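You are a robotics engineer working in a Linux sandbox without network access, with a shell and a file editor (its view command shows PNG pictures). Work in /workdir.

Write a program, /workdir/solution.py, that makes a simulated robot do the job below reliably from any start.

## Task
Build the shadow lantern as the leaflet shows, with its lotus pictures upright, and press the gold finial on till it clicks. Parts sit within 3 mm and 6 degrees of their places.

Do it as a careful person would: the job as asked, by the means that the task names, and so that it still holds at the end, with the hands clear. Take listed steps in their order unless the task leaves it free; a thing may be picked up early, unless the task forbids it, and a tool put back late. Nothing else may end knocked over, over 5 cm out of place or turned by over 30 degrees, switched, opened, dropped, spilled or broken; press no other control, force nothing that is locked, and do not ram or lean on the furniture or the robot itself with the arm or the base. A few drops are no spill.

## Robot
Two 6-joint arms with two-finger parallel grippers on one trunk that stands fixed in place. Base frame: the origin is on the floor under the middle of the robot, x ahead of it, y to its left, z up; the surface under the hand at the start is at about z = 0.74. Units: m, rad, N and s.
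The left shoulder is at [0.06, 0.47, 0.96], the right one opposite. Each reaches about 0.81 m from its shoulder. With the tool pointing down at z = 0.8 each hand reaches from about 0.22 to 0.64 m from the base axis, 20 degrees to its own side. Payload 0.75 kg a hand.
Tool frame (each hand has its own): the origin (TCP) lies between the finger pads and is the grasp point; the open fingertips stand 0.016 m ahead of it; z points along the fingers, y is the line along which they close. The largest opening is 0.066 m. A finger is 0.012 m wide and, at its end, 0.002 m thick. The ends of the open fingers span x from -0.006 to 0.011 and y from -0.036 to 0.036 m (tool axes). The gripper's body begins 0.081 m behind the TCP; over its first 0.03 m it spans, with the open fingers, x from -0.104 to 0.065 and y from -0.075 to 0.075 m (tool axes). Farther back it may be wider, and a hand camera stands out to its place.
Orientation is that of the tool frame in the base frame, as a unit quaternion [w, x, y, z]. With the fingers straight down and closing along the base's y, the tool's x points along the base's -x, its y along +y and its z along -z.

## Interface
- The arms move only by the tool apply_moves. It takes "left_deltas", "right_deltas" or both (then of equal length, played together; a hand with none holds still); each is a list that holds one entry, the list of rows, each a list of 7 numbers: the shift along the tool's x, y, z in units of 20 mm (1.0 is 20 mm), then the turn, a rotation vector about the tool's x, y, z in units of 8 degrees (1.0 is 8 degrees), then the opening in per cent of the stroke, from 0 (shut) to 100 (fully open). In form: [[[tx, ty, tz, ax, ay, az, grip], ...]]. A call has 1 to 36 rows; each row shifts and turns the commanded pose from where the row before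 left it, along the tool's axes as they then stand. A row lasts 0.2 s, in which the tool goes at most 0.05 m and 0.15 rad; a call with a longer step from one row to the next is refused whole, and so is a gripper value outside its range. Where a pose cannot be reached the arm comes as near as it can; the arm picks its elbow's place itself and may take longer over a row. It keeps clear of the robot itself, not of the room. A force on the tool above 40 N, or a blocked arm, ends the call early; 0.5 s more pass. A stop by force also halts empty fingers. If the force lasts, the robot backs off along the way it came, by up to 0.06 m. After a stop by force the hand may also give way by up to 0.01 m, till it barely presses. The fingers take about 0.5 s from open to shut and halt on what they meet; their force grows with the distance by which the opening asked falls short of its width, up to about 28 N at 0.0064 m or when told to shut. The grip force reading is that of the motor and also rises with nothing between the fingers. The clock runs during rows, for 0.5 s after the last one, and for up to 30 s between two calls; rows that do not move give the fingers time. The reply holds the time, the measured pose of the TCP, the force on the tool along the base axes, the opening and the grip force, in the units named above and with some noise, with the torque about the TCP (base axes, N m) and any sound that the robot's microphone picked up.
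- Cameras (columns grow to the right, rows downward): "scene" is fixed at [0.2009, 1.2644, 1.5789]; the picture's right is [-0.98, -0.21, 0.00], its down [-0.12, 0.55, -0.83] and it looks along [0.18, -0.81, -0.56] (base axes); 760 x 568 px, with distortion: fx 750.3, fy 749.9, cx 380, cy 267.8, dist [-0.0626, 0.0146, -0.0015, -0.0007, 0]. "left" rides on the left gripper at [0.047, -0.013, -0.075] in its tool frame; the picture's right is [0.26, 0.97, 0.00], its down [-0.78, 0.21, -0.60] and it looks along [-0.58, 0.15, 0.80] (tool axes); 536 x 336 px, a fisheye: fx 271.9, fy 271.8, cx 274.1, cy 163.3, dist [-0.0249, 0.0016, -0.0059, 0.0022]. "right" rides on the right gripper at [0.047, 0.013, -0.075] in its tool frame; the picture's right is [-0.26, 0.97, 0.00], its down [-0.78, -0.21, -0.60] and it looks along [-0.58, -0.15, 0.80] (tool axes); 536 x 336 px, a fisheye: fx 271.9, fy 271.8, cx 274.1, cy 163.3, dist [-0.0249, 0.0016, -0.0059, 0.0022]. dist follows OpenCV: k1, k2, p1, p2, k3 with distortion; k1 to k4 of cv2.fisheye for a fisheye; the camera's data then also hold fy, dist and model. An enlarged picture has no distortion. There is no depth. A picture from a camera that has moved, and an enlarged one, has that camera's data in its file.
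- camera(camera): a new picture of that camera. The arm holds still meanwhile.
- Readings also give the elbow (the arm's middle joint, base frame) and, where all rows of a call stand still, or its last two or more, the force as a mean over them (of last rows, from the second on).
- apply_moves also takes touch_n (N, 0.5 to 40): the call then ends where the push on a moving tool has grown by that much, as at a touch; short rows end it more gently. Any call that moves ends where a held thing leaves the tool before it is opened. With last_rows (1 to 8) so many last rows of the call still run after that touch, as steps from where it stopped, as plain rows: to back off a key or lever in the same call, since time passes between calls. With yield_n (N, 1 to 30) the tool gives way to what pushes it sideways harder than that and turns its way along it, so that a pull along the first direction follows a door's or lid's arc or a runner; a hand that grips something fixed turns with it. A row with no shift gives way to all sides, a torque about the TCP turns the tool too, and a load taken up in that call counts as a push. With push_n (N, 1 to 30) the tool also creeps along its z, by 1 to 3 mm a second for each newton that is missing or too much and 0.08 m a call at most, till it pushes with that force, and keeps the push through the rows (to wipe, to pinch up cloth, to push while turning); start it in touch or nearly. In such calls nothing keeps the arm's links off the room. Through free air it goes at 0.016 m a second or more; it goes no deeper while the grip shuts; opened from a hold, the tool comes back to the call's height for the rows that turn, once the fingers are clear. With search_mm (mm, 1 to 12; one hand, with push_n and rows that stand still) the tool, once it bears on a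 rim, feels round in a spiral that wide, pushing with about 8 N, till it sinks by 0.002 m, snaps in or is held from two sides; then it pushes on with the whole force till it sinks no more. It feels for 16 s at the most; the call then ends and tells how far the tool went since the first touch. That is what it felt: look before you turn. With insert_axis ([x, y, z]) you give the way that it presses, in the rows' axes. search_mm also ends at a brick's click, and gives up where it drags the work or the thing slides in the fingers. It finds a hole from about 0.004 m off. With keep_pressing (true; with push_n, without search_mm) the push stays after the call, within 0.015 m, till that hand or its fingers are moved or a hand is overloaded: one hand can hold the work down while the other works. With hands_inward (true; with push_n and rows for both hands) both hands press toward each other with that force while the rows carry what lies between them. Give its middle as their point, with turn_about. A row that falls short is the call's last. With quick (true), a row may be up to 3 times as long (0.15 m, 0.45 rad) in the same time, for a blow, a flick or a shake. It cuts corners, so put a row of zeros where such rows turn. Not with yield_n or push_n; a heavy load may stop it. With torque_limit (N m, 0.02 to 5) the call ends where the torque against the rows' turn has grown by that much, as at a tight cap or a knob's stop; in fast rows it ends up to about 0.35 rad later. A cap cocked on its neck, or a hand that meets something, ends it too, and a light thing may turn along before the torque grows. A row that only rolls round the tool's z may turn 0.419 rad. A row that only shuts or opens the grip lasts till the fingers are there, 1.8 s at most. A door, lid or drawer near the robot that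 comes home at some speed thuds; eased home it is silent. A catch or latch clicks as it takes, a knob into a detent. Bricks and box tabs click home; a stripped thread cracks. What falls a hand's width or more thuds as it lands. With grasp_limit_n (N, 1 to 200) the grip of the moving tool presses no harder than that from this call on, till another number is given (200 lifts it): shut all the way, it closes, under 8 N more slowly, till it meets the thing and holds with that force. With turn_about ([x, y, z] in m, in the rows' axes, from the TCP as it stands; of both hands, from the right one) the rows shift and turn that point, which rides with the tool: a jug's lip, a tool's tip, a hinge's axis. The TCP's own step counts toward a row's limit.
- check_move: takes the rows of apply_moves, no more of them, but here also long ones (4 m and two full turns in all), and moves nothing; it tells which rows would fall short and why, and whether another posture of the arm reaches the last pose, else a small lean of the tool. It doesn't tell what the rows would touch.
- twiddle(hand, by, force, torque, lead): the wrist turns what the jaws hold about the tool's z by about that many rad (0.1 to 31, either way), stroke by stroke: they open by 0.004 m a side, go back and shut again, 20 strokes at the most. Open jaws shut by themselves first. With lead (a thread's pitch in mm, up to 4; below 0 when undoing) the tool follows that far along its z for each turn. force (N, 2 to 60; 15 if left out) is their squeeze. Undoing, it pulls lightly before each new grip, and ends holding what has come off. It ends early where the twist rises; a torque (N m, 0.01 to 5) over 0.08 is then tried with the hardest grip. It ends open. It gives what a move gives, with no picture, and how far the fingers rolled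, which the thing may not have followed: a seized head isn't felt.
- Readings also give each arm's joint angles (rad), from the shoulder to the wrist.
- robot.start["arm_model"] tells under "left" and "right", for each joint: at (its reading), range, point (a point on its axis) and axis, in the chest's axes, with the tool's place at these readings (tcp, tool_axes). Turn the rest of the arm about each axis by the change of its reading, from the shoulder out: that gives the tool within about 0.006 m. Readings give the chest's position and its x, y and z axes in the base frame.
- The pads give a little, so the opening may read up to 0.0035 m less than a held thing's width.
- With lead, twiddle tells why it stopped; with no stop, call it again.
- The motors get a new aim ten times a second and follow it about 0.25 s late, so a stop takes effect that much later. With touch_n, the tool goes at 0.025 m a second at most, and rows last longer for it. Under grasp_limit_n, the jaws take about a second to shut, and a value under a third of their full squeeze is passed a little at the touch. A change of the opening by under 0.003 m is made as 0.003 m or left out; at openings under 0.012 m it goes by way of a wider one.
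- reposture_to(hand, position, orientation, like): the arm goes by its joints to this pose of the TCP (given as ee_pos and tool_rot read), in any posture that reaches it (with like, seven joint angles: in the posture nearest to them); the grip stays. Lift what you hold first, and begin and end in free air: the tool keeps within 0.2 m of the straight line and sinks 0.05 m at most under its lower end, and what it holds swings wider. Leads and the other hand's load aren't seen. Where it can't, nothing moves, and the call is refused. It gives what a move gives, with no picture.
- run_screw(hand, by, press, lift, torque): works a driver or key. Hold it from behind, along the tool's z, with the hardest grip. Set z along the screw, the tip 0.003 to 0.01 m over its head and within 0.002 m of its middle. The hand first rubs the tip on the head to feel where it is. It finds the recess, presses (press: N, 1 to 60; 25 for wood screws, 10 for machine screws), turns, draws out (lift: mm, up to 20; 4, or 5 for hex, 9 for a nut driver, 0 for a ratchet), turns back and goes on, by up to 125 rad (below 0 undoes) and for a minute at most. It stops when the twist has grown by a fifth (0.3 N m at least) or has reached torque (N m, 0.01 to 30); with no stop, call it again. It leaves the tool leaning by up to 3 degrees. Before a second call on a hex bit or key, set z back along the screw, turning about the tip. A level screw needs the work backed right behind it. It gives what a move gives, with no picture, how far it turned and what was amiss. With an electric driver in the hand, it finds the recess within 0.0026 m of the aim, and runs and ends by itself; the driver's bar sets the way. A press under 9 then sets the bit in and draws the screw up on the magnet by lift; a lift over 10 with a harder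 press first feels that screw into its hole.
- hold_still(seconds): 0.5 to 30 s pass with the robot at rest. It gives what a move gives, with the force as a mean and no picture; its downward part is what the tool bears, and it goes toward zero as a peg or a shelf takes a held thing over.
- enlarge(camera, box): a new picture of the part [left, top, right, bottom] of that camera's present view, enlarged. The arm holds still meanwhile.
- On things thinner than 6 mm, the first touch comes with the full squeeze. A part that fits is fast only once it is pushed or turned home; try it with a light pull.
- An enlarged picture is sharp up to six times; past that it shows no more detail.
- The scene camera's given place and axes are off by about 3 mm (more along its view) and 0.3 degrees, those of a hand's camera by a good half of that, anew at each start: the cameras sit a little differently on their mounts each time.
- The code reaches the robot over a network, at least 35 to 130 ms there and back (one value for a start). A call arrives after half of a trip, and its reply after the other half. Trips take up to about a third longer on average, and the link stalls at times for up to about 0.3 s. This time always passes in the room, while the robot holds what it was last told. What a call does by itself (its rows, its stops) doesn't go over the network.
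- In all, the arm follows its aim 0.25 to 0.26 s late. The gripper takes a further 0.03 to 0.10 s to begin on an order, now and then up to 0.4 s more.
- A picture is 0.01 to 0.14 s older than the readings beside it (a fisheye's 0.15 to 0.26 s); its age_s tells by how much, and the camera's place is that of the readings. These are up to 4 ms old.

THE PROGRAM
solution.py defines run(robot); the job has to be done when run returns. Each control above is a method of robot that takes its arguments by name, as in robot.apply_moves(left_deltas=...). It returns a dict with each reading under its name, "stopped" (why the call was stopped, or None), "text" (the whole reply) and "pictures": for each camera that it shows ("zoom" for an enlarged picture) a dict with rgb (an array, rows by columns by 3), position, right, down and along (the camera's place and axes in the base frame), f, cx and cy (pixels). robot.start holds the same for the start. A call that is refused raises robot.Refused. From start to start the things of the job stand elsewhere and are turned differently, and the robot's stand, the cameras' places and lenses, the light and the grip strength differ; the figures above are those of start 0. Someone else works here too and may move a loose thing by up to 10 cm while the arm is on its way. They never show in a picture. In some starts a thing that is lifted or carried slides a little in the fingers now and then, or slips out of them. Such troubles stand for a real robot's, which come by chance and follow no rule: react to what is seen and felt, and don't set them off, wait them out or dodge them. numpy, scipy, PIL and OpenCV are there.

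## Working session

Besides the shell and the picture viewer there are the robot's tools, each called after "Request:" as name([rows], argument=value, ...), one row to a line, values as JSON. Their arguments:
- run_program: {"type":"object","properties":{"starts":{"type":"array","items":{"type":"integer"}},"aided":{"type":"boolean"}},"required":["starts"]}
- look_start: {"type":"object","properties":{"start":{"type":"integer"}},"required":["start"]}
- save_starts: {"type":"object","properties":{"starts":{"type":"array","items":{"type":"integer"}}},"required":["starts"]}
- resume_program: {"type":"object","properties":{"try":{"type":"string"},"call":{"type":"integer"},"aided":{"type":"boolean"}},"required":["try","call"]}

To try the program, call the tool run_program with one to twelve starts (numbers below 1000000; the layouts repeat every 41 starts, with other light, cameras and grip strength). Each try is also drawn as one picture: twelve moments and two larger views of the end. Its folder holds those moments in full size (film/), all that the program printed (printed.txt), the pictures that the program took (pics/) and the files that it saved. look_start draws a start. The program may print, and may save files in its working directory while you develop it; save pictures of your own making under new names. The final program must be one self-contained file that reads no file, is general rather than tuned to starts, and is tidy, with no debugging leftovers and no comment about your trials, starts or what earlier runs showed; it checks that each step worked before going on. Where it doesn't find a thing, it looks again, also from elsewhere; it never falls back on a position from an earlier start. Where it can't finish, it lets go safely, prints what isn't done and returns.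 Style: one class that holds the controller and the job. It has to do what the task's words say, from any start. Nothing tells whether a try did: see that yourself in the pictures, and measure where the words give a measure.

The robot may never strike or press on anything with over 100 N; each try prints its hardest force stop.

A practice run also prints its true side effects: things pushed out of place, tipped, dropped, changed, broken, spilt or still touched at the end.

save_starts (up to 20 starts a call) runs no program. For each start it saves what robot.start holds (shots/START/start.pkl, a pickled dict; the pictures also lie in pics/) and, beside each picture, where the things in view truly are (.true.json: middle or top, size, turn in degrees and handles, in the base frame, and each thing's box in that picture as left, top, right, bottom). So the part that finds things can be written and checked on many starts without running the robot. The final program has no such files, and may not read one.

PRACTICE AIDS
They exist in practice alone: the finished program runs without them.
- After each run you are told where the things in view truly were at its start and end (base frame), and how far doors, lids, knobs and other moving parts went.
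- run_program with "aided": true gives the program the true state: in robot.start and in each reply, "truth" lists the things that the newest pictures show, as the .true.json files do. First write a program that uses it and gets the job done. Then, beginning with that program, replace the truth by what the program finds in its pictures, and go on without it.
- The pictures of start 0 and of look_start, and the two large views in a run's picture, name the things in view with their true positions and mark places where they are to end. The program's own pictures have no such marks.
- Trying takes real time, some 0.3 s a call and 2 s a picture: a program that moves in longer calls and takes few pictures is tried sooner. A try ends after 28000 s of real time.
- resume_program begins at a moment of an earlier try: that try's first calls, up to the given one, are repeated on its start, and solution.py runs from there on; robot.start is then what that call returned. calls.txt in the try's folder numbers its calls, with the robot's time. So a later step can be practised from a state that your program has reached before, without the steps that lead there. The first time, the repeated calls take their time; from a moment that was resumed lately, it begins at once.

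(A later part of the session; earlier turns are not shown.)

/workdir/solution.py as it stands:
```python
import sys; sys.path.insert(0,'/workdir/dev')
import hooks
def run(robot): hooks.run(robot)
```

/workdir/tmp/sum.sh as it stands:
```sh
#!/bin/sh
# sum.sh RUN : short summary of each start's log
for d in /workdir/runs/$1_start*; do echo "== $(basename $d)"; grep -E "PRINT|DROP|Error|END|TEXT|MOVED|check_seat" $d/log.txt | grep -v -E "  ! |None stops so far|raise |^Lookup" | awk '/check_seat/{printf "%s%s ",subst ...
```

Request:
run_program(starts=[30,31,32,33,34,35,36,37,38,39,40,27], aided=false)

```text
start 30: the program ran to its end; ended at 1578 s after 730 calls; force stops 0; side effects: none; picture: runs/041_start30/film.png
truly, at the start (base frame, m): lantern base middle [0.399, 0.057, 0.799], turned -75.0 degrees; lantern post middle [0.427, 0.435, 0.827], turned -84.0 degrees; lantern post middle [0.433, 0.375, 0.827], turned -84.0 degrees; lantern post middle [0.44, 0.315, 0.827], turned -84.0 degrees; lantern post middle [0.446, 0.256, 0.827], turned -84.0 degrees; lantern roof middle [0.273, 0.373, 0.776], turned -84.0 degrees; lotus panel middle [0.386, -0.163, 0.809], turned -90.0 degrees; lotus panel middle [0.386, -0.295, 0.809], turned -90.0 degrees; lotus panel middle [0.456, -0.163, 0.809], turned -90.0 degrees; lotus panel middle [0.456, -0.295, 0.809], turned -90.0 degrees; battery tea light middle [0.267, -0.06, 0.764], turned -20.0 degrees; battery tea light middle [0.35, -0.322, 0.773], turned 63.0 degrees; shadow drum middle [0.282, -0.261, 0.778], turned 89.0 degrees; lantern finial middle [0.376, 0.232, 0.761], turned 117.0 degrees; lantern panel board middle [0.343, -0.229, 0.753], turned -90.0 degrees; shadow lantern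 leaflet middle [0.646, 0.009, 0.873], turned -96.0 degrees
truly, at the end (base frame, m): lantern base middle [0.4, 0.056, 0.799], turned -75.0 degrees; lantern post middle [0.467, 0.017, 0.825], turned -75.0 degrees; lantern post middle [0.361, -0.011, 0.825], turned -165.0 degrees; lantern post middle [0.439, 0.123, 0.825], turned -165.0 degrees; lantern post middle [0.333, 0.095, 0.825], turned -165.0 degrees; lantern roof middle [0.401, 0.055, 0.915], turned 15.0 degrees; lotus panel middle [0.347, 0.041, 0.827], turned -75.0 degrees; lotus panel middle [0.414, 0.003, 0.827], turned -165.0 degrees; lotus panel middle [0.453, 0.069, 0.827], turned -75.0 degrees; battery tea light middle [0.393, 0.082, 0.771], turned -2.0 degrees; battery tea light middle [0.406, 0.029, 0.771], turned -178.0 degrees; shadow drum middle [0.4, 0.056, 0.834], turned -152.0 degrees; lantern finial middle [0.401, 0.055, 0.949], turned 179.0 degrees; lantern post board middle [0.332, 0.334, 0.753], turned -84.0 degrees
The lantern is built.

start 31: the program ran to its end; ended at 1517 s after 703 calls; force stops 0; side effects: none; picture: runs/041_start31/film.png
truly, at the start (base frame, m): lantern base middle [0.389, 0.055, 0.799], turned -100.0 degrees; lantern post middle [0.456, 0.424, 0.827], turned -92.0 degrees; lantern post middle [0.454, 0.364, 0.827], turned -92.0 degrees; lantern post middle [0.452, 0.304, 0.827], turned -92.0 degrees; lantern post middle [0.45, 0.244, 0.827], turned -92.0 degrees; lantern roof middle [0.308, 0.482, 0.775], turned 160.0 degrees; lotus panel middle [0.383, -0.195, 0.809], turned -87.0 degrees; lotus panel middle [0.391, -0.327, 0.809], turned -87.0 degrees; lotus panel middle [0.453, -0.191, 0.809], turned -87.0 degrees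; lotus panel middle [0.461, -0.323, 0.809], turned -87.0 degrees; battery tea light middle [0.211, -0.397, 0.773], turned -61.0 degrees; battery tea light middle [0.241, -0.229, 0.773], turned 165.0 degrees; shadow drum middle [0.218, -0.057, 0.768], turned 80.0 degrees; lantern finial middle [0.202, 0.27, 0.761], turned 51.0 degrees; lantern panel board middle [0.344, -0.263, 0.753], turned -87.0 degrees; shadow lantern leaflet middle [0.63, -0.011, 0.873], turned -94.0 degrees
truly, at the end (base frame, m): lantern base middle [0.389, 0.054, 0.799], turned -101.0 degrees; lantern post middle [0.433, -0.01, 0.825], turned -11.0 degrees; lantern post middle [0.454, 0.098, 0.825], turned -101.0 degrees; lantern post middle [0.325, 0.01, 0.825], turned 169.0 degrees; lantern post middle [0.345, 0.118, 0.825], turned -101.0 degrees; lantern roof middle [0.389, 0.054, 0.914], turned -101.0 degrees; lotus panel middle [0.38, 0.0, 0.827], turned 169.0 degrees; lotus panel middle [0.443, 0.043, 0.827], turned 79.0 degrees; lotus panel middle [0.335, 0.064, 0.827], turned -101.0 degrees; lotus panel middle [0.4, 0.108, 0.827], turned -11.0 degrees; battery tea light middle [0.394, 0.08, 0.771], turned -8.0 degrees; shadow drum middle [0.389, 0.054, 0.834], turned 22.0 degrees; lantern finial middle [0.389, 0.054, 0.949], turned 43.0 degrees; lantern post board middle [0.348, 0.338, 0.753], turned -92.0 degrees
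The lantern is built.

start 32: the program ran to its end; ended at 1687 s after 780 calls; force stops 0; side effects: none; picture: runs/041_start32/film.png
truly, at the start (base frame, m): lantern base middle [0.431, 0.178, 0.799], turned -108.0 degrees; lantern post middle [0.488, 0.552, 0.827], turned -90.0 degrees; lantern post middle [0.488, 0.492, 0.827], turned -90.0 degrees; lantern post middle [0.488, 0.432, 0.827], turned -90.0 degrees; lantern post middle [0.488, 0.372, 0.827], turned -90.0 degrees; lantern roof middle [0.347, 0.614, 0.775], turned 127.0 degrees; lotus panel middle [0.416, -0.039, 0.809], turned -85.0 degrees; lotus panel middle [0.428, -0.17, 0.809], turned -85.0 degrees; lotus panel middle [0.485, -0.032, 0.809], turned -85.0 degrees; lotus panel middle [0.497, -0.164, 0.809], turned -85.0 degrees; battery tea light middle [0.302, -0.051, 0.773], turned -176.0 degrees; battery tea light middle [0.592, -0.15, 0.764], turned -111.0 degrees; shadow drum middle [0.332, 0.033, 0.775], turned -162.0 degrees; lantern finial middle [0.5, 0.633, 0.751], turned 75.0 degrees; lantern panel board middle [0.379, -0.108, 0.753], turned -85.0 degrees; lantern post board middle [0.383, 0.462, 0.753], turned -90.0 degrees
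truly, at the end (base frame, m): lantern base middle [0.432, 0.178, 0.799], turned -108.0 degrees; lantern post middle [0.362, 0.143, 0.825], turned -108.0 degrees; lantern post middle [0.467, 0.109, 0.825], turned -108.0 degrees; lantern post middle [0.501, 0.213, 0.825], turned -108.0 degrees; lantern post middle [0.396, 0.247, 0.825], turned -108.0 degrees; lantern roof middle [0.432, 0.177, 0.915], turned -18.0 degrees; lotus panel middle [0.449, 0.23, 0.827], turned -18.0 degrees; lotus panel middle [0.484, 0.16, 0.827], turned -108.0 degrees; lotus panel middle [0.379, 0.194, 0.827], turned -108.0 degrees; lotus panel middle [0.415, 0.126, 0.827], turned -18.0 degrees; battery tea light middle [0.423, 0.153, 0.771], turned -45.0 degrees; battery tea light middle [0.439, 0.204, 0.771], turned -116.0 degrees; shadow drum middle [0.431, 0.178, 0.834], turned -106.0 degrees; lantern finial middle [0.432, 0.177, 0.949], turned 17.0 degrees; cake box leaflet middle [0.33, -0.651, 0.873], turned 0.0 degrees; lantern post board middle [0.383, 0.462, 0.753], turned -90.0 degrees
The lantern is built.

start 33: the program ran to its end; ended at 1675 s after 776 calls; force stops 0; side effects: none; picture: runs/041_start33/film.png
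truly, at the start (base frame, m): lantern base middle [0.403, 0.158, 0.799], turned -78.0 degrees; lantern post middle [0.496, 0.495, 0.827], turned -88.0 degrees; lantern post middle [0.498, 0.435, 0.827], turned -88.0 degrees; lantern post middle [0.499, 0.375, 0.827], turned -88.0 degrees; lantern post middle [0.501, 0.315, 0.827], turned -88.0 degrees; lantern roof middle [0.369, 0.448, 0.776], turned -50.0 degrees; lotus panel middle [0.429, -0.067, 0.809], turned -92.0 degrees; lotus panel middle [0.425, -0.199, 0.809], turned -92.0 degrees; lotus panel middle [0.499, -0.07, 0.809], turned -92.0 degrees; lotus panel middle [0.495, -0.202, 0.809], turned -92.0 degrees; battery tea light middle [0.581, -0.241, 0.764], turned -70.0 degrees; battery tea light middle [0.269, 0.063, 0.764], turned 51.0 degrees; shadow drum middle [0.25, -0.079, 0.778], turned 98.0 degrees; lantern finial middle [0.427, 0.311, 0.761], turned 116.0 degrees; lantern panel board middle [0.384, -0.132, 0.753], turned -92.0 degrees; lantern post board middle [0.394, 0.402, 0.753], turned -88.0 degrees
truly, at the end (base frame, m): lantern base middle [0.402, 0.159, 0.799], turned -78.0 degrees; lantern post middle [0.468, 0.116, 0.825], turned -168.0 degrees; lantern post middle [0.36, 0.094, 0.825], turned -168.0 degrees; lantern post middle [0.445, 0.224, 0.825], turned -78.0 degrees; lantern post middle [0.338, 0.201, 0.825], turned -168.0 degrees; lantern roof middle [0.402, 0.16, 0.914], turned -78.0 degrees; lotus panel middle [0.348, 0.148, 0.827], turned -78.0 degrees; lotus panel middle [0.414, 0.105, 0.827], turned 12.0 degrees; lotus panel middle [0.391, 0.213, 0.827], turned 12.0 degrees; lotus panel middle [0.456, 0.171, 0.827], turned -78.0 degrees; battery tea light middle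 [0.407, 0.132, 0.771], turned 47.0 degrees; shadow drum middle [0.403, 0.159, 0.834], turned 140.0 degrees; lantern finial middle [0.402, 0.16, 0.949], turned -106.0 degrees; cake box leaflet middle [0.33, -0.701, 0.873], turned 0.0 degrees; lantern post board middle [0.393, 0.402, 0.753], turned -88.0 degrees
The lantern is built.

start 34: the program ran to its end; ended at 1640 s after 772 calls; force stops 0; side effects: none; picture: runs/041_start34/film.png
truly, at the start (base frame, m): lantern base middle [0.408, 0.195, 0.799], turned -79.0 degrees; lantern post middle [0.509, 0.528, 0.827], turned -96.0 degrees; lantern post middle [0.503, 0.469, 0.827], turned -96.0 degrees; lantern post middle [0.497, 0.409, 0.827], turned -96.0 degrees; lantern post middle [0.491, 0.349, 0.827], turned -96.0 degrees; lantern roof middle [0.332, 0.413, 0.776], turned 2.0 degrees; lotus panel middle [0.446, -0.017, 0.809], turned -90.0 degrees; lotus panel middle [0.447, -0.149, 0.809], turned -90.0 degrees; lotus panel middle [0.516, -0.016, 0.809], turned -90.0 degrees; lotus panel middle [0.517, -0.148, 0.809], turned -90.0 degrees; battery tea light middle [0.27, 0.086, 0.764], turned 148.0 degrees; battery tea light middle [0.556, -0.247, 0.764], turned 158.0 degrees; shadow drum middle [0.358, -0.131, 0.778], turned 135.0 degrees; lantern finial middle [0.537, 0.262, 0.751], turned 102.0 degrees; lantern panel board middle [0.403, -0.083, 0.753], turned -90.0 degrees; lantern post board middle [0.396, 0.449, 0.753], turned -96.0 degrees
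truly, at the end (base frame, m): lantern base middle [0.407, 0.194, 0.799], turned -79.0 degrees; lantern post middle [0.342, 0.238, 0.825], turned -169.0 degrees; lantern post middle [0.364, 0.13, 0.825], turned -169.0 degrees; lantern post middle [0.472, 0.151, 0.825], turned -169.0 degrees; lantern post middle [0.45, 0.259, 0.825], turned -79.0 degrees; lantern roof middle [0.406, 0.194, 0.914], turned 12.0 degrees; lotus panel middle [0.353, 0.183, 0.827], turned -78.0 degrees; lotus panel middle [0.417, 0.14, 0.827], turned 11.0 degrees; lotus panel middle [0.395, 0.248, 0.827], turned 11.0 degrees; lotus panel middle [0.46, 0.204, 0.827], turned -79.0 degrees; battery tea light middle [0.413, 0.168, 0.771], turned 157.0 degrees; shadow drum middle [0.408, 0.194, 0.834], turned -153.0 degrees; lantern finial middle [0.406, 0.194, 0.949], turned 142.0 degrees; cake box leaflet middle [0.33, -0.651, 0.873], turned 0.0 degrees; lantern post board middle [0.396, 0.449, 0.753], turned -96.0 degrees
The lantern is built.

start 35: the program ran to its end; ended at 1672 s after 771 calls; force stops 0; side effects: none; picture: runs/041_start35/film.png
truly, at the start (base frame, m): lantern base middle [0.498, 0.039, 0.799], turned -94.0 degrees; lantern post middle [0.557, 0.379, 0.827], turned -95.0 degrees; lantern post middle [0.552, 0.319, 0.827], turned -95.0 degrees; lantern post middle [0.547, 0.259, 0.827], turned -95.0 degrees; lantern post middle [0.542, 0.199, 0.827], turned -95.0 degrees; lantern roof middle [0.444, 0.462, 0.774], turned 170.0 degrees; lotus panel middle [0.484, -0.169, 0.809], turned -90.0 degrees; lotus panel middle [0.484, -0.301, 0.809], turned -90.0 degrees; lotus panel middle [0.554, -0.169, 0.809], turned -90.0 degrees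; lotus panel middle [0.554, -0.301, 0.809], turned -90.0 degrees; battery tea light middle [0.359, -0.413, 0.764], turned -2.0 degrees; battery tea light middle [0.293, -0.245, 0.773], turned 124.0 degrees; shadow drum middle [0.413, -0.171, 0.778], turned 58.0 degrees; lantern finial middle [0.368, -0.013, 0.751], turned 138.0 degrees; lantern panel board middle [0.441, -0.235, 0.753], turned -90.0 degrees; lantern post board middle [0.445, 0.298, 0.753], turned -95.0 degrees
truly, at the end (base frame, m): lantern base middle [0.496, 0.037, 0.799], turned -94.0 degrees; lantern post middle [0.547, -0.021, 0.825], turned -4.0 degrees; lantern post middle [0.555, 0.089, 0.825], turned -4.0 degrees; lantern post middle [0.438, -0.014, 0.825], turned 176.0 degrees; lantern post middle [0.445, 0.096, 0.825], turned -94.0 degrees; lantern roof middle [0.497, 0.037, 0.914], turned -3.0 degrees; lotus panel middle [0.493, -0.017, 0.827], turned 176.0 degrees; lotus panel middle [0.551, 0.033, 0.827], turned -94.0 degrees; lotus panel middle [0.442, 0.04, 0.827], turned -94.0 degrees; battery tea light middle [0.495, 0.011, 0.771], turned -100.0 degrees; battery tea light middle [0.498, 0.064, 0.771], turned 47.0 degrees; shadow drum middle [0.496, 0.038, 0.834], turned 142.0 degrees; lantern finial middle [0.497, 0.037, 0.949], turned 116.0 degrees
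The lantern is built.

start 36: the program ran to its end; ended at 1499 s after 721 calls; force stops 0; side effects: none; picture: runs/041_start36/film.png
truly, at the start (base frame, m): lantern base middle [0.422, -0.006, 0.799], turned -88.0 degrees; lantern post middle [0.501, 0.325, 0.827], turned -92.0 degrees; lantern post middle [0.499, 0.265, 0.827], turned -92.0 degrees; lantern post middle [0.497, 0.205, 0.827], turned -92.0 degrees; lantern post middle [0.495, 0.145, 0.827], turned -92.0 degrees; lantern roof middle [0.306, 0.366, 0.776], turned 4.0 degrees; lotus panel middle [0.441, -0.194, 0.809], turned -88.0 degrees; lotus panel middle [0.446, -0.326, 0.809], turned -88.0 degrees; lotus panel middle [0.511, -0.191, 0.809], turned -88.0 degrees; lotus panel middle [0.516, -0.323, 0.809], turned -88.0 degrees; battery tea light middle [0.307, -0.432, 0.755], turned 178.0 degrees; battery tea light middle [0.373, -0.334, 0.773], turned 28.0 degrees; shadow drum middle [0.263, -0.3, 0.778], turned -94.0 degrees; lantern finial middle [0.282, 0.25, 0.761], turned 118.0 degrees; lantern panel board middle [0.4, -0.261, 0.753], turned -88.0 degrees
truly, at the end (base frame, m): lantern base middle [0.421, -0.006, 0.799], turned -88.0 degrees; lantern post middle [0.478, -0.058, 0.825], turned -88.0 degrees; lantern post middle [0.474, 0.051, 0.825], turned -178.0 degrees; lantern post middle [0.364, 0.047, 0.825], turned -178.0 degrees; lantern post middle [0.368, -0.063, 0.825], turned -177.0 degrees; lantern roof middle [0.42, -0.006, 0.914], turned 92.0 degrees; lotus panel middle [0.366, -0.008, 0.827], turned -88.0 degrees; lotus panel middle [0.476, -0.003, 0.827], turned -88.0 degrees; lotus panel middle [0.422, -0.06, 0.827], turned -178.0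 degrees; lantern finial middle [0.42, -0.006, 0.949], turned 168.0 degrees
The lantern is built.

start 37: the program ran to its end; ended at 1888 s after 873 calls; force stops 0; side effects: none; picture: runs/041_start37/film.png
truly, at the start (base frame, m): lantern base middle [0.497, 0.061, 0.799], turned -65.0 degrees; lantern post middle [0.551, 0.426, 0.827], turned -87.0 degrees; lantern post middle [0.554, 0.366, 0.827], turned -87.0 degrees; lantern post middle [0.557, 0.306, 0.827], turned -87.0 degrees; lantern post middle [0.56, 0.246, 0.827], turned -87.0 degrees; lantern roof middle [0.379, 0.384, 0.776], turned 152.0 degrees; lotus panel middle [0.494, -0.212, 0.809], turned -94.0 degrees; lotus panel middle [0.483, -0.343, 0.809], turned -94.0 degrees; lotus panel middle [0.563, -0.217, 0.809], turned -94.0 degrees; lotus panel middle [0.553, -0.349, 0.809], turned -94.0 degrees; battery tea light middle [0.451, -0.423, 0.764], turned -14.0 degrees; battery tea light middle [0.317, -0.429, 0.755], turned 172.0 degrees; shadow drum middle [0.378, -0.146, 0.778], turned 161.0 degrees; lantern finial middle [0.3, 0.031, 0.751], turned -166.0 degrees; lantern panel board middle [0.445, -0.274, 0.753], turned -94.0 degrees; lantern post board middle [0.451, 0.331, 0.753], turned -87.0 degrees
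truly, at the end (base frame, m): lantern base middle [0.496, 0.061, 0.799], turned -65.0 degrees; lantern post middle [0.57, 0.034, 0.825], turned -65.0 degrees; lantern post middle [0.47, -0.012, 0.825], turned -65.0 degrees; lantern post middle [0.523, 0.134, 0.825], turned -156.0 degrees; lantern post middle [0.423, 0.087, 0.825], turned -155.0 degrees; lantern roof middle [0.496, 0.06, 0.915], turned 25.0 degrees; lotus panel middle [0.546, 0.083, 0.827], turned -65.0 degrees; lotus panel middle [0.521, 0.011, 0.827], turned -155.0 degrees; lotus panel middle [0.473, 0.111, 0.827], turned 25.0 degrees; lotus panel middle [0.447, 0.037, 0.827], turned -65.0 degrees; battery tea light middle [0.485, 0.084, 0.771], turned -14.0 degrees; battery tea light middle [0.508, 0.036, 0.771], turned 127.0 degrees; shadow drum middle [0.497, 0.061, 0.834], turned -129.0 degrees; lantern finial middle [0.496, 0.06, 0.949], turned 38.0 degrees
The lantern is built.

start 38: the program ran to its end; ended at 1716 s after 809 calls; force stops 0; side effects: none; picture: runs/041_start38/film.png
truly, at the start (base frame, m): lantern base middle [0.423, 0.148, 0.799], turned -97.0 degrees; lantern post middle [0.487, 0.496, 0.827], turned -93.0 degrees; lantern post middle [0.484, 0.436, 0.827], turned -93.0 degrees; lantern post middle [0.481, 0.376, 0.827], turned -93.0 degrees; lantern post middle [0.478, 0.316, 0.827], turned -93.0 degrees; lantern roof middle [0.382, 0.528, 0.776], turned 170.0 degrees; lotus panel middle [0.431, -0.046, 0.809], turned -85.0 degrees; lotus panel middle [0.443, -0.177, 0.809], turned -85.0 degrees; lotus panel middle [0.501, -0.039, 0.809], turned -85.0 degrees; lotus panel middle [0.513, -0.171, 0.809], turned -85.0 degrees; battery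 tea light middle [0.41, -0.207, 0.773], turned -21.0 degrees; battery tea light middle [0.276, -0.167, 0.773], turned 44.0 degrees; shadow drum middle [0.4, -0.348, 0.768], turned 103.0 degrees; lantern finial middle [0.249, 0.311, 0.761], turned 68.0 degrees; lantern panel board middle [0.394, -0.116, 0.753], turned -85.0 degrees; lantern post board middle [0.377, 0.411, 0.753], turned -93.0 degrees
truly, at the end (base frame, m): lantern base middle [0.422, 0.149, 0.799], turned -97.0 degrees; lantern post middle [0.484, 0.197, 0.825], turned -97.0 degrees; lantern post middle [0.471, 0.088, 0.825], turned -97.0 degrees; lantern post middle [0.362, 0.1, 0.825], turned -97.0 degrees; lantern post middle [0.374, 0.21, 0.825], turned -97.0 degrees; lantern roof middle [0.423, 0.15, 0.914], turned 83.0 degrees; lotus panel middle [0.43, 0.203, 0.827], turned -6.0 degrees; lotus panel middle [0.477, 0.143, 0.827], turned -97.0 degrees; lotus panel middle [0.368, 0.154, 0.827], turned -97.0 degrees; lotus panel middle [0.417, 0.093, 0.827], turned -7.0 degrees; battery tea light middle [0.425, 0.176, 0.771], turned -155.0 degrees; battery tea light middle [0.42, 0.122, 0.771], turned 167.0 degrees; shadow drum middle [0.422, 0.148, 0.834], turned -100.0 degrees; lantern finial middle [0.423, 0.15, 0.949], turned 48.0 degrees; cake box leaflet middle [0.33, -0.701, 0.873], turned 0.0 degrees; lantern post board middle [0.378, 0.411, 0.753], turned -93.0 degrees
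The lantern is built.

start 39: the program ran to its end; ended at 1801 s after 849 calls; force stops 0; side effects: none; picture: runs/041_start39/film.png
truly, at the start (base frame, m): lantern base middle [0.438, 0.098, 0.799], turned -79.0 degrees; lantern post middle [0.474, 0.467, 0.827], turned -88.0 degrees; lantern post middle [0.477, 0.407, 0.827], turned -88.0 degrees; lantern post middle [0.479, 0.348, 0.827], turned -88.0 degrees; lantern post middle [0.482, 0.288, 0.827], turned -88.0 degrees; lantern roof middle [0.351, 0.513, 0.776], turned -101.0 degrees; lotus panel middle [0.437, -0.106, 0.809], turned -91.0 degrees; lotus panel middle [0.434, -0.238, 0.809], turned -91.0 degrees; lotus panel middle [0.507, -0.108, 0.809], turned -91.0 degrees; lotus panel middle [0.504, -0.24, 0.809], turned -91.0 degrees; battery tea light middle [0.366, -0.372, 0.764], turned -88.0 degrees; battery tea light middle [0.277, -0.334, 0.755], turned -179.0 degrees; shadow drum middle [0.385, -0.283, 0.778], turned -107.0 degrees; lantern finial middle [0.313, 0.127, 0.751], turned 73.0 degrees; lantern panel board middle [0.393, -0.171, 0.753], turned -91.0 degrees; lantern post board middle [0.373, 0.373, 0.753], turned -88.0 degrees
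truly, at the end (base frame, m): lantern base middle [0.437, 0.104, 0.799], turned -79.0 degrees; lantern post middle [0.501, 0.06, 0.825], turned -79.0 degrees; lantern post middle [0.393, 0.04, 0.825], turned -169.0 degrees; lantern post middle [0.48, 0.168, 0.825], turned -169.0 degrees; lantern post middle [0.372, 0.148, 0.825], turned -169.0 degrees; lantern roof middle [0.436, 0.104, 0.914], turned -170.0 degrees; lotus panel middle [0.383, 0.093, 0.827], turned -79.0 degrees; lotus panel middle [0.448, 0.05, 0.827], turned -169.0 degrees; lotus panel middle [0.427, 0.158, 0.827], turned 11.0 degrees; lotus panel middle [0.49, 0.114, 0.827], turned -79.0 degrees; battery tea light middle [0.432, 0.131, 0.771], turned -44.0 degrees; battery tea light middle [0.442, 0.078, 0.771], turned -23.0 degrees; shadow drum middle [0.437, 0.104, 0.834], turned -22.0 degrees; lantern finial middle [0.436, 0.104, 0.949], turned 30.0 degrees; lantern post board middle [0.373, 0.373, 0.753], turned -88.0 degrees; cake box leaflet middle [0.33, -0.751, 0.873], turned 0.0 degrees
Trying again, since the left arm was halted: the roof 1 has slipped out.
The lantern is built.

start 40: the program ran to its end; ended at 1817 s after 805 calls; force stops 0; side effects: none; picture: runs/041_start40/film.png
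truly, at the start (base frame, m): lantern base middle [0.372, -0.021, 0.799], turned -83.0 degrees; lantern post middle [0.432, 0.331, 0.827], turned -92.0 degrees; lantern post middle [0.43, 0.271, 0.827], turned -92.0 degrees; lantern post middle [0.429, 0.211, 0.827], turned -92.0 degrees; lantern post middle [0.427, 0.151, 0.827], turned -92.0 degrees; lantern roof middle [0.308, 0.299, 0.776], turned -36.0 degrees; lotus panel middle [0.391, -0.202, 0.809], turned -88.0 degrees; lotus panel middle [0.397, -0.334, 0.809], turned -88.0 degrees; lotus panel middle [0.461, -0.199, 0.809], turned -88.0 degrees; lotus panel middle [0.467, -0.331, 0.809], turned -88.0 degrees; battery tea light middle [0.248, -0.106, 0.755], turned -174.0 degrees; battery tea light middle [0.231, -0.379, 0.773], turned -35.0 degrees; shadow drum middle [0.247, -0.243, 0.778], turned -154.0 degrees; lantern finial middle [0.53, 0.354, 0.751], turned -97.0 degrees; lantern post board middle [0.325, 0.244, 0.753], turned -92.0 degrees; shadow lantern leaflet middle [0.664, -0.005, 0.873], turned -88.0 degrees
truly, at the end (base frame, m): lantern base middle [0.373, -0.023, 0.799], turned -83.0 degrees; lantern post middle [0.421, 0.039, 0.825], turned -173.0 degrees; lantern post middle [0.434, -0.07, 0.825], turned 97.0 degrees; lantern post middle [0.311, 0.026, 0.825], turned -173.0 degrees; lantern post middle [0.325, -0.084, 0.825], turned -173.0 degrees; lantern roof middle [0.374, -0.023, 0.914], turned 98.0 degrees; lotus panel middle [0.367, 0.032, 0.827], turned -173.0 degrees; lotus panel middle [0.428, -0.016, 0.827], turned 97.0 degrees; lotus panel middle [0.38, -0.077, 0.827], turned -173.0 degrees; lotus panel middle [0.318, -0.029, 0.827], turned -83.0 degrees; battery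 tea light middle [0.376, -0.05, 0.771], turned -45.0 degrees; shadow drum middle [0.373, -0.022, 0.834], turned -144.0 degrees; lantern finial middle [0.374, -0.023, 0.949], turned 114.0 degrees
Trying again, since the tea light 1 has been moved.
Trying again, since the right arm was halted: it has not followed its command.
The lantern is built.

start 27: the simulator could not run this start; take another
```

```bash
cd /workdir && cp -r src tmp/src_041; sh tmp/sum.sh 041 | cut -c1-170; grep -B14 -A30 "slipped out" runs/041_start39/log.txt | cut -c1-190 | head -70
```

```text
== 041_start30
te te dr po po po po pa pa pa pa po po po po ro 
 2316 #718     TEXT apply_moves None heard: snap
fi 
 2339 #730 PRINT The lantern is built.
 2339 #730 END {'calls': 730, 'views': 211, 'robot_s': 1948.382362127304} cpu 181 rss 226
== 041_start31
te te dr po po po po pa pa pa pa po po po po ro 
 2229 #691     TEXT apply_moves None heard: snap
fi 
 2252 #703 PRINT The lantern is built.
 2252 #703 END {'calls': 703, 'views': 204, 'robot_s': 1842.6349713802338} cpu 194 rss 243
== 041_start32
te te dr po po po po pa pa pa pa po po po po ro 
 2387 #768     TEXT apply_moves None heard: snap
fi 
 2410 #780 PRINT The lantern is built.
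 2410 #780 END {'calls': 780, 'views': 224, 'robot_s': 2043.0589952468872} cpu 174 rss 226
== 041_start33
te te dr po po po po pa pa pa pa po po po po ro 
 2385 #764     TEXT apply_moves None heard: snap
fi 
 2409 #776 PRINT The lantern is built.
 2409 #776 END {'calls': 776, 'views': 229, 'robot_s': 2028.9446368217468} cpu 179 rss 238
== 041_start34
te te dr po po po po pa pa pa pa po po po po ro 
 2254 #753     TEXT apply_moves None heard: snap
fi 
 2291 #772 PRINT The lantern is built.
 2291 #772 END {'calls': 772, 'views': 227, 'robot_s': 1941.0578699111938} cpu 172 rss 227
== 041_start35
te te dr po po po po pa pa pa pa po po po po ro 
 2375 #759     TEXT apply_moves None heard: snap
fi 
 2399 #771 PRINT The lantern is built.
 2399 #771 END {'calls': 771, 'views': 216, 'robot_s': 2035.7391903400421} cpu 173 rss 227
== 041_start36
te te dr po po po po pa pa pa pa po po po po ro 
 2174 #709     TEXT apply_moves None heard: snap
fi 
 2197 #721 PRINT The lantern is built.
 2197 #721 END {'calls': 721, 'views': 217, 'robot_s': 1825.8096973896027} cpu 168 rss 225
== 041_start37
te te dr po po po po pa pa pa pa po po po po ro 
 2614 #854     TEXT apply_moves None heard: snap
fi 
 2640 #873 PRINT The lantern is built.
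 2641 #873 END {'calls': 873, 'views': 248, 'robot_s': 2228.2251455783844} cpu 204 rss 226
== 041_start38
te te dr po po po po pa pa pa pa po po po po ro 
 2457 #796     TEXT apply_moves None heard: snap
fi 
 2473 #809 PRINT The lantern is built.
 2473 #809 END {'calls': 809, 'views': 234, 'robot_s': 2079.1790359020233} cpu 189 rss 227
== 041_start39
te te dr po po po po pa pa pa pa po po po po 
 2287 #734    TEXT apply_moves stopped in row 15 (left hand): the held thing left the tool; the commanded pose is now the measured one heard: thud | s
 2288 #735  PRINT Trying again, since the left arm was halted: the roof 1 has slipped out.
ro 
 2561 #837     TEXT apply_moves None heard: snap
fi 
 2577 #849 PRINT The lantern is built.
 2577 #849 END {'calls': 849, 'views': 247, 'robot_s': 2144.2806651592255} cpu 220 rss 304
== 041_start40
te 
  557 #149  PRINT Trying again, since the tea light 1 has been moved.
  656 #189     TEXT apply_moves None right hand out of reach, approached as far as the arm can: row 3 (row 3: the arm would meet the robot's body; sho
  657 #190  PRINT Trying again, since the right arm was halted: it has not followed its command.
te dr po po po po pa pa pa pa po po po po ro 
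 2517 #793     TEXT apply_moves None heard: snap
fi 
 2535 #805 PRINT The lantern is built.
 2535 #805 END {'calls': 805, 'views': 228, 'robot_s': 2088.3494172096252} cpu 229 rss 227
 2271 #727   settle left T[351.7 525.2 826.4] -> None miss [-0.5 -0.6 -1.4] 
 2272 #728   follow left a(5, 6) -> None dq [0.3 0.2 0.9 3.  0.4 9.3] e [-0.2 -0.3 -0.2] w 38.9 F [ 0.9 -0.7  1.5] +++--+ 
 2274 #729    follow left a(6, 6) -> None dq [ 2.7  0.3 -1.4 -1.7 -1.1 -2. ] e [ 0.4 -0.5  0.1] w 38.9 F [1.3 0.1 2. ] -++--+ 
 2274 #729   settle left T[351.6 525.2 795.7] -> None miss [ 0.4 -0.5  0.1] 
 2276 #730    follow left [] -> None dq [ 2.8  0.1 -0.5 -1.4 -0.4 -1.8] e [ 0.2 -0.6  0. ] w 22.8 F [-0.4  0.3  4.2] -++--+ 
 2277 #731    follow left [] -> None dq [ 2.8  0.1 -0.5 -1.4 -0.4 -1.8] e [ 0.2 -0.6  0. ] w 22.8 F [-1.5  1.1  3.1] -++--+ 
 2277 #731   grip left roof 1 -> None w 22.8 [ 2.4  0.1 48. ] ax[-0.  0.] 
 2280 #732   follow left a(4, 6) -> None dq [ 3.9 -0.7  1.7  8.   2.7  9.3] e [-0.1 -0.2  0. ] w 22.8 F [-0.9  0.  -5.5] ---++- 
 2282 #733   follow left a(5, 6) -> None dq [ 3.9 -2.1  1.2  7.2  0.5  7.6] e [ 0.   0.  -0.4] w 22.8 F [ 0.6  0.6 -4.8] ---++- 
 2282 #733  plan roof 1 roof -> rec cost 0.1 left roof tool z [0.0, -0.0, -1.0] 
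 2282 #733  > place left rec
 2282 #733   route left [-0.75, 0.63, 0.89, -0.0, 1.62, 0.36] -> [[0.26, -0.06, 2.16, -0.12, 1.07, -1.34],[-0.75, 0.63, 0.89, -0.0, 1.62, 0.36]]  
 2287 #734    TEXT apply_moves stopped in row 15 (left hand): the held thing left the tool; the commanded pose is now the measured one heard: thud | stopped in row 15 (left hand): the held t
 2288 #735    synchronise left -> None aim-read [ -0.3  -9.3 -16.4   0.9   2.   -4.2] 
 2288 #735   ! follow RuntimeError the left arm was halted: the roof 1 has slipped out
 2288 #735  ! place RuntimeError the left arm was halted: the roof 1 has slipped out
 2288 #735  PRINT Trying again, since the left arm was halted: the roof 1 has slipped out.
 2288 #735  > recover
 2289 #736   follow left [] -> None dq [-0.   0.1  0.9  0.   0.8 -0.1] e [0.1 0.  0.2] w 0.0 F [-4.2  0.9 -0.2] -+-+++ 
 2290 #737   follow left [] -> None dq [-0.1  0.5  1.3  0.   0.9 -0. ] e [0.2 0.  0.2] w 12.0 F [-2.2  0.7 -0.3] -+-+++ 
 2291 #738   follow left [[-0.19, 0.25, 1.59, -0.07, 1.34, -0.58]] -> None dq [1.2 0.5 1.  4.  1.8 0.1] e [-0.1  0.3  0. ] w 12.0 F [-4.1  1.3 -0.1] -+-+++ 
 2292 #739   follow right [] -> None dq [ 7.2  0.8 10.2  5.7  3.3  6.5] e [ 0.2 -0.5  3.5] w 66.0 F [1.1 0.  1.2] ---++- 
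 2293 #740   follow right [[-0.0, -0.6, 1.85, 0.0, 1.6, -0.0]] -> None dq [ 7.2  0.8 10.2  5.7  3.3  6.5] e [ 0.2 -0.5  3.5] w 66.0 F [0.8 0.  0.2] ---++- 
 2294 #741     follow left [] -> None dq [ 1.5  1.1  1.6  3.4 -2.6  0.2] e [ 0.9 -0.1 -0.1] w 65.5 F [-0.6  0.9  0.6] -+-+++ 
 2296 #742     follow left a(10, 6) -> None dq [ 3.2 -5.1  9.4 -0.5  6.   3.3] e [-0.3 -1.7  0.7] w 65.5 F [-0.3  0.6 -2.8] ----+- 
 2296 #742    vantage left a(5, 3) -> True  
 2297 #743    enlarge left 132 -> v214 f 372 
 2301 #744     follow left a(21, 6) -> None dq [-0.8  1.9  4.5 -2.5  2.3 -0.9] e [ 0.4 -0.1  0.2] w 65.5 F [-7.4  0.8 -1.4] ++--++ 
 2301 #744    vantage left a(5, 3) -> True  
 2302 #745    enlarge left 129 -> v215 f 364 
 2306 #745    locate [v214,v215] list12 -> 0.721  cpu 3.4
 2308 #745    locate [v214,v215] list12 -> 0.722  cpu 1.4
 2308 #745   relocate base -> None [443.2 111.5 740. ] ax[-0. -0.] yaw -78.5 cpu 5.0
 2308 #745  > search roof 1
 2314 #746    follow left a(8, 6) -> None dq [-0.1 -7.7 -8.3  1.4 -3.5  3.3] e [ 1.4  0.1 -1.1] w 65.5 F [ 6.8 -0.5  0.3] +-++-- 
 2314 #746   vantage left a(5, 3) -> True  
 2314 #747   enlarge left 166 -> v216 f 478 
 2318 #748    follow left a(18, 6) -> None dq [ 0.6 -0.5 -0.7  1.   3.7  1.5] e [-0.3  0.3  0.3] w 65.5 F [ 4.7 -3.8 -0.1] --+++- 
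 2318 #748   vantage left a(5, 3) -> True  
 2319 #749   enlarge left 139 -> v217 f 504 
 2323 #750    follow left a(22, 6) -> None dq [  1.1 -10.1 -13.2  -0.7  13.3   4.2] e [-0.   0.7  1.3] w 65.5 F [-6.3  2.8 -2.1] ++---- 
 2323 #750   vantage left a(5, 3) -> True  
 2324 #751   enlarge left 167 -> v218 f 543 
 2326 #752     follow left a(6, 6) -> None dq [-1.2 -0.3  0.2 -0.3  4.3  6.1] e [-0.6  0.8  0.1] w 65.5 F [ 6.  -2.9 -0.7] --++++ 
 2326 #752    vantage left a(8, 3) -> True  
 2327 #753    enlarge left 122 -> v219 f 291 
 2331 #754     follow left a(19, 6) -> None dq [ 0.8  3.1  1.2 -5.6  2.1  2.3] e [-0.9  0.4 -0.2] w 65.5 F [ 3.   2.5 -1.6] +-+--+ 
```

View /workdir/runs/041_start39/film.png

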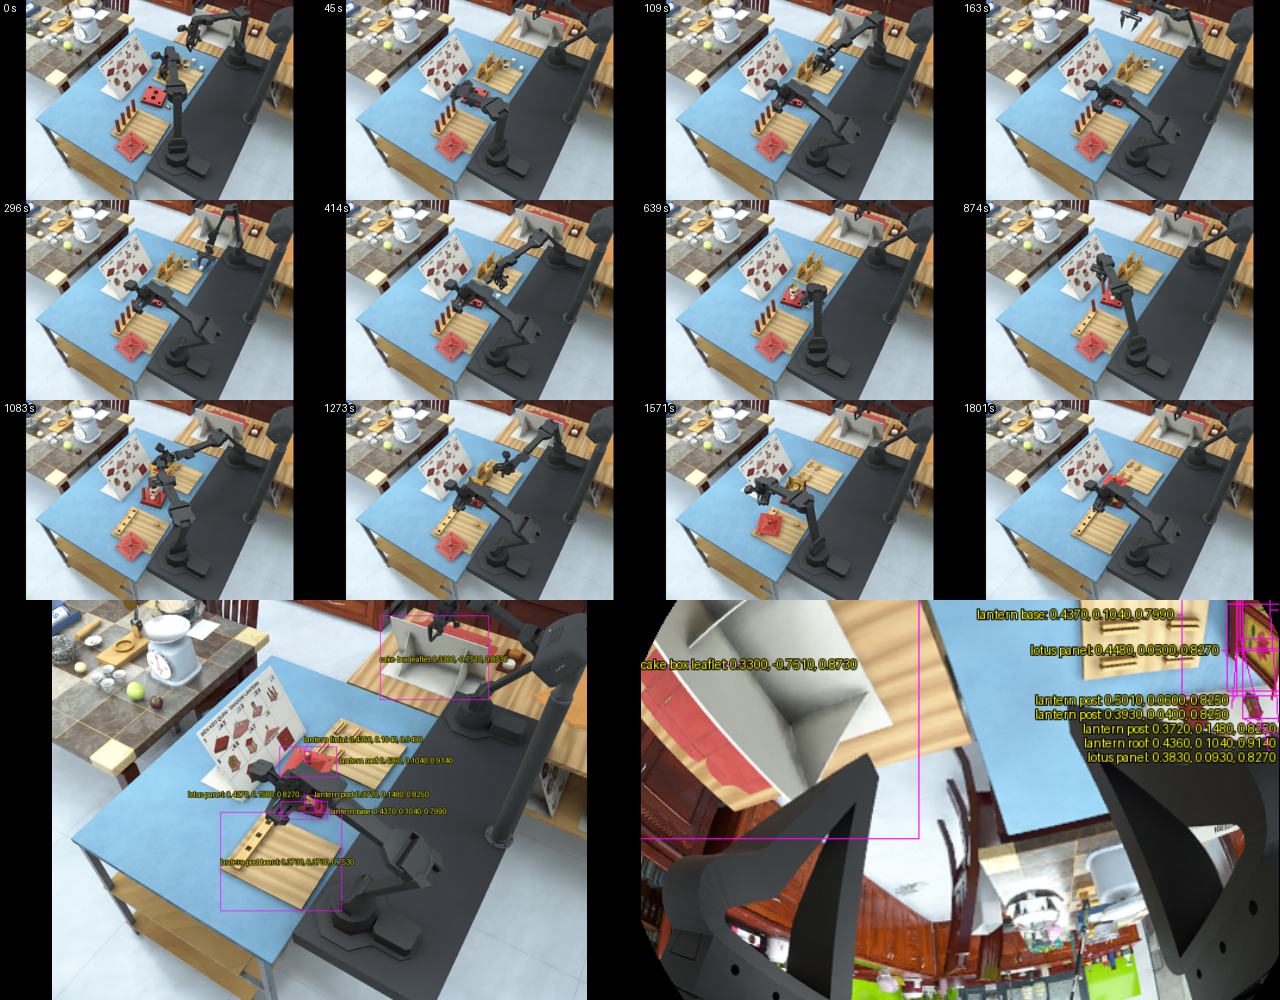

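```bash
cd /workdir && cp dev/lantern.py solution.py && cp solution.py tmp/solution_042.py && grep -n "open(\|import" solution.py && grep -B12 -A12 "out of reach" runs/041_start40/log.txt | cut -c1-420
```

```text
7:import re
8:from functools import lru_cache, partial
9:from itertools import product
10:from types import SimpleNamespace as Record
12:import cv2
13:import numpy as np
14:from scipy.optimize import least_squares
15:from scipy.sparse.csgraph import dijkstra
16:from scipy.spatial import ConvexHull
17:from scipy.spatial.transform import Rotation
  636 #178    follow right a(6, 6) -> None dq [ 4.1 -0.4 -0.8  2.   4.5  2.9] e [ 2.4 -0.3 -0.3] w 46.0 F [-2.5 -5.5  2.2] -+---- 
  638 #179    follow right a(6, 6) -> None dq [ 0.6  4.9 10.   2.5 -6.5  4.3] e [1.  0.5 0.2] w 46.0 F [-2.6 -7.8  1.2] -+---- 
  638 #179   settle right T[253.6 -32.8 785.5] -> None miss [1.  0.5 0.2] 
  638 #180   follow right a(3, 6) -> None dq [-0.3 -3.1  7.2  2.4 -1.7  1.6] e [1.1 2.1 3.1] w 46.0 F [-0.1  0.7  0.7] -+---+ 
  640 #181    follow right a(6, 6) -> None dq [ 3.  -5.   2.2 -2.9  3.   2. ] e [1.5 1.6 2.4] w 46.0 F [-1.5 -0.8  2.1] -+---+ 
  642 #182    follow right a(6, 6) -> None dq [ 4.2 -3.5 -9.3  1.1  0.4 -1.5] e [ 1.4 -2.7 -0.1] w 46.0 F [-2.2 -6.4  2. ] -+---+ 
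  644 #183    follow right a(6, 6) -> None dq [ 3.2 -3.8 -8.1  3.5  0.8  2.6] e [ 1.6 -2.2  0.3] w 46.0 F [-1.7 -6.4  2.8] -+---+ 
  646 #184    follow right a(6, 6) -> None dq [ 3.1 -0.4 -1.4  0.1 -2.7 -6. ] e [ 1.1 -1.4  0.2] w 46.0 F [-1.1 -7.   2. ] -+---+ 
  648 #185    follow right a(6, 6) -> None dq [ 1.8 -1.   3.8 -1.3  1.6  3.5] e [1.1 1.2 1. ] w 46.0 F [ 0.4 -0.3  2.4] -+---+ 
  650 #186    follow right a(6, 6) -> None dq [ 2.8  4.  -0.5  1.3 -2.3  2.5] e [ 1.  -1.9 -1.8] w 46.0 F [-1.  -7.4  1.9] -+---+ 
  653 #187    follow right a(6, 6) -> None dq [ 3.  -3.1 -1.6 -0.6  0.5  1.3] e [ 1.3 -0.4  1.1] w 46.0 F [-1.1 -6.1  1.8] -+---+ 
  655 #188    follow right a(6, 6) -> None dq [ 1.6 -5.3  0.2  2.2 -2.9 -0.6] e [1.3 0.1 2.9] w 46.0 F [ 0.3 -2.4  2.4] -+---+ 
  656 #189     TEXT apply_moves None right hand out of reach, approached as far as the arm can: row 3 (row 3: the arm would meet the robot's body; short by 0.007 m and 0.0 rad)
  657 #190     synchronise right -> None aim-read [  1.7 -18.3   1.5   0.8   1.6  -2.4] 
  657 #190    ! follow RuntimeError the right arm was halted: it has not followed its command
  657 #190   ! settle RuntimeError the right arm was halted: it has not followed its command
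  657 #190  ! pick RuntimeError the right arm was halted: it has not followed its command
  657 #190  PRINT Trying again, since the right arm was halted: it has not followed its command.
  657 #190  > recover
  658 #191   follow left [] -> None dq [ 7.9 11.2  9.5  3.1  3.   1.4] e [-2.4  2.4 -0.6] w 65.9 F [0.1 0.  0. ] +-++-- 
  660 #192   follow left [[0.0, -0.6, 1.85, -0.0, 1.6, 0.0]] -> None dq [ 7.9 11.2  9.5  3.1  3.   1.4] e [-2.4  2.4 -0.6] w 65.9 F [ 0.   0.4 -0.4] +-++-- 
  661 #193   follow right [] -> None dq [ 0.5 -0.5 -1.9 -0.8 -0.2 -0.4] e [-0.1 -0.5 -0.1] w 46.0 F [1.1 0.9 1.6] -+---+ 
  663 #194   follow right a(8, 6) -> None dq [-1.  -6.2  6.8 -0.8  6.7  0.1] e [-0.7  0.1 -1. ] w 46.0 F [ 1.  -0.2 -2.6] ----+- 
  664 #195     follow right [] -> None dq [-0.7 -4.6  8.9  3.4  7.8  1. ] e [0.3 0.2 0.4] w 65.9 F [ 1.8  3.5 -1.9] ----+- 
  666 #196     follow right a(9, 6) -> None dq [  3.2  -9.5 -14.8   2.1  -8.6   0.8] e [1.6 1.2 0.2] w 65.9 F [3.4 7.  2.6] --++-+ 
```

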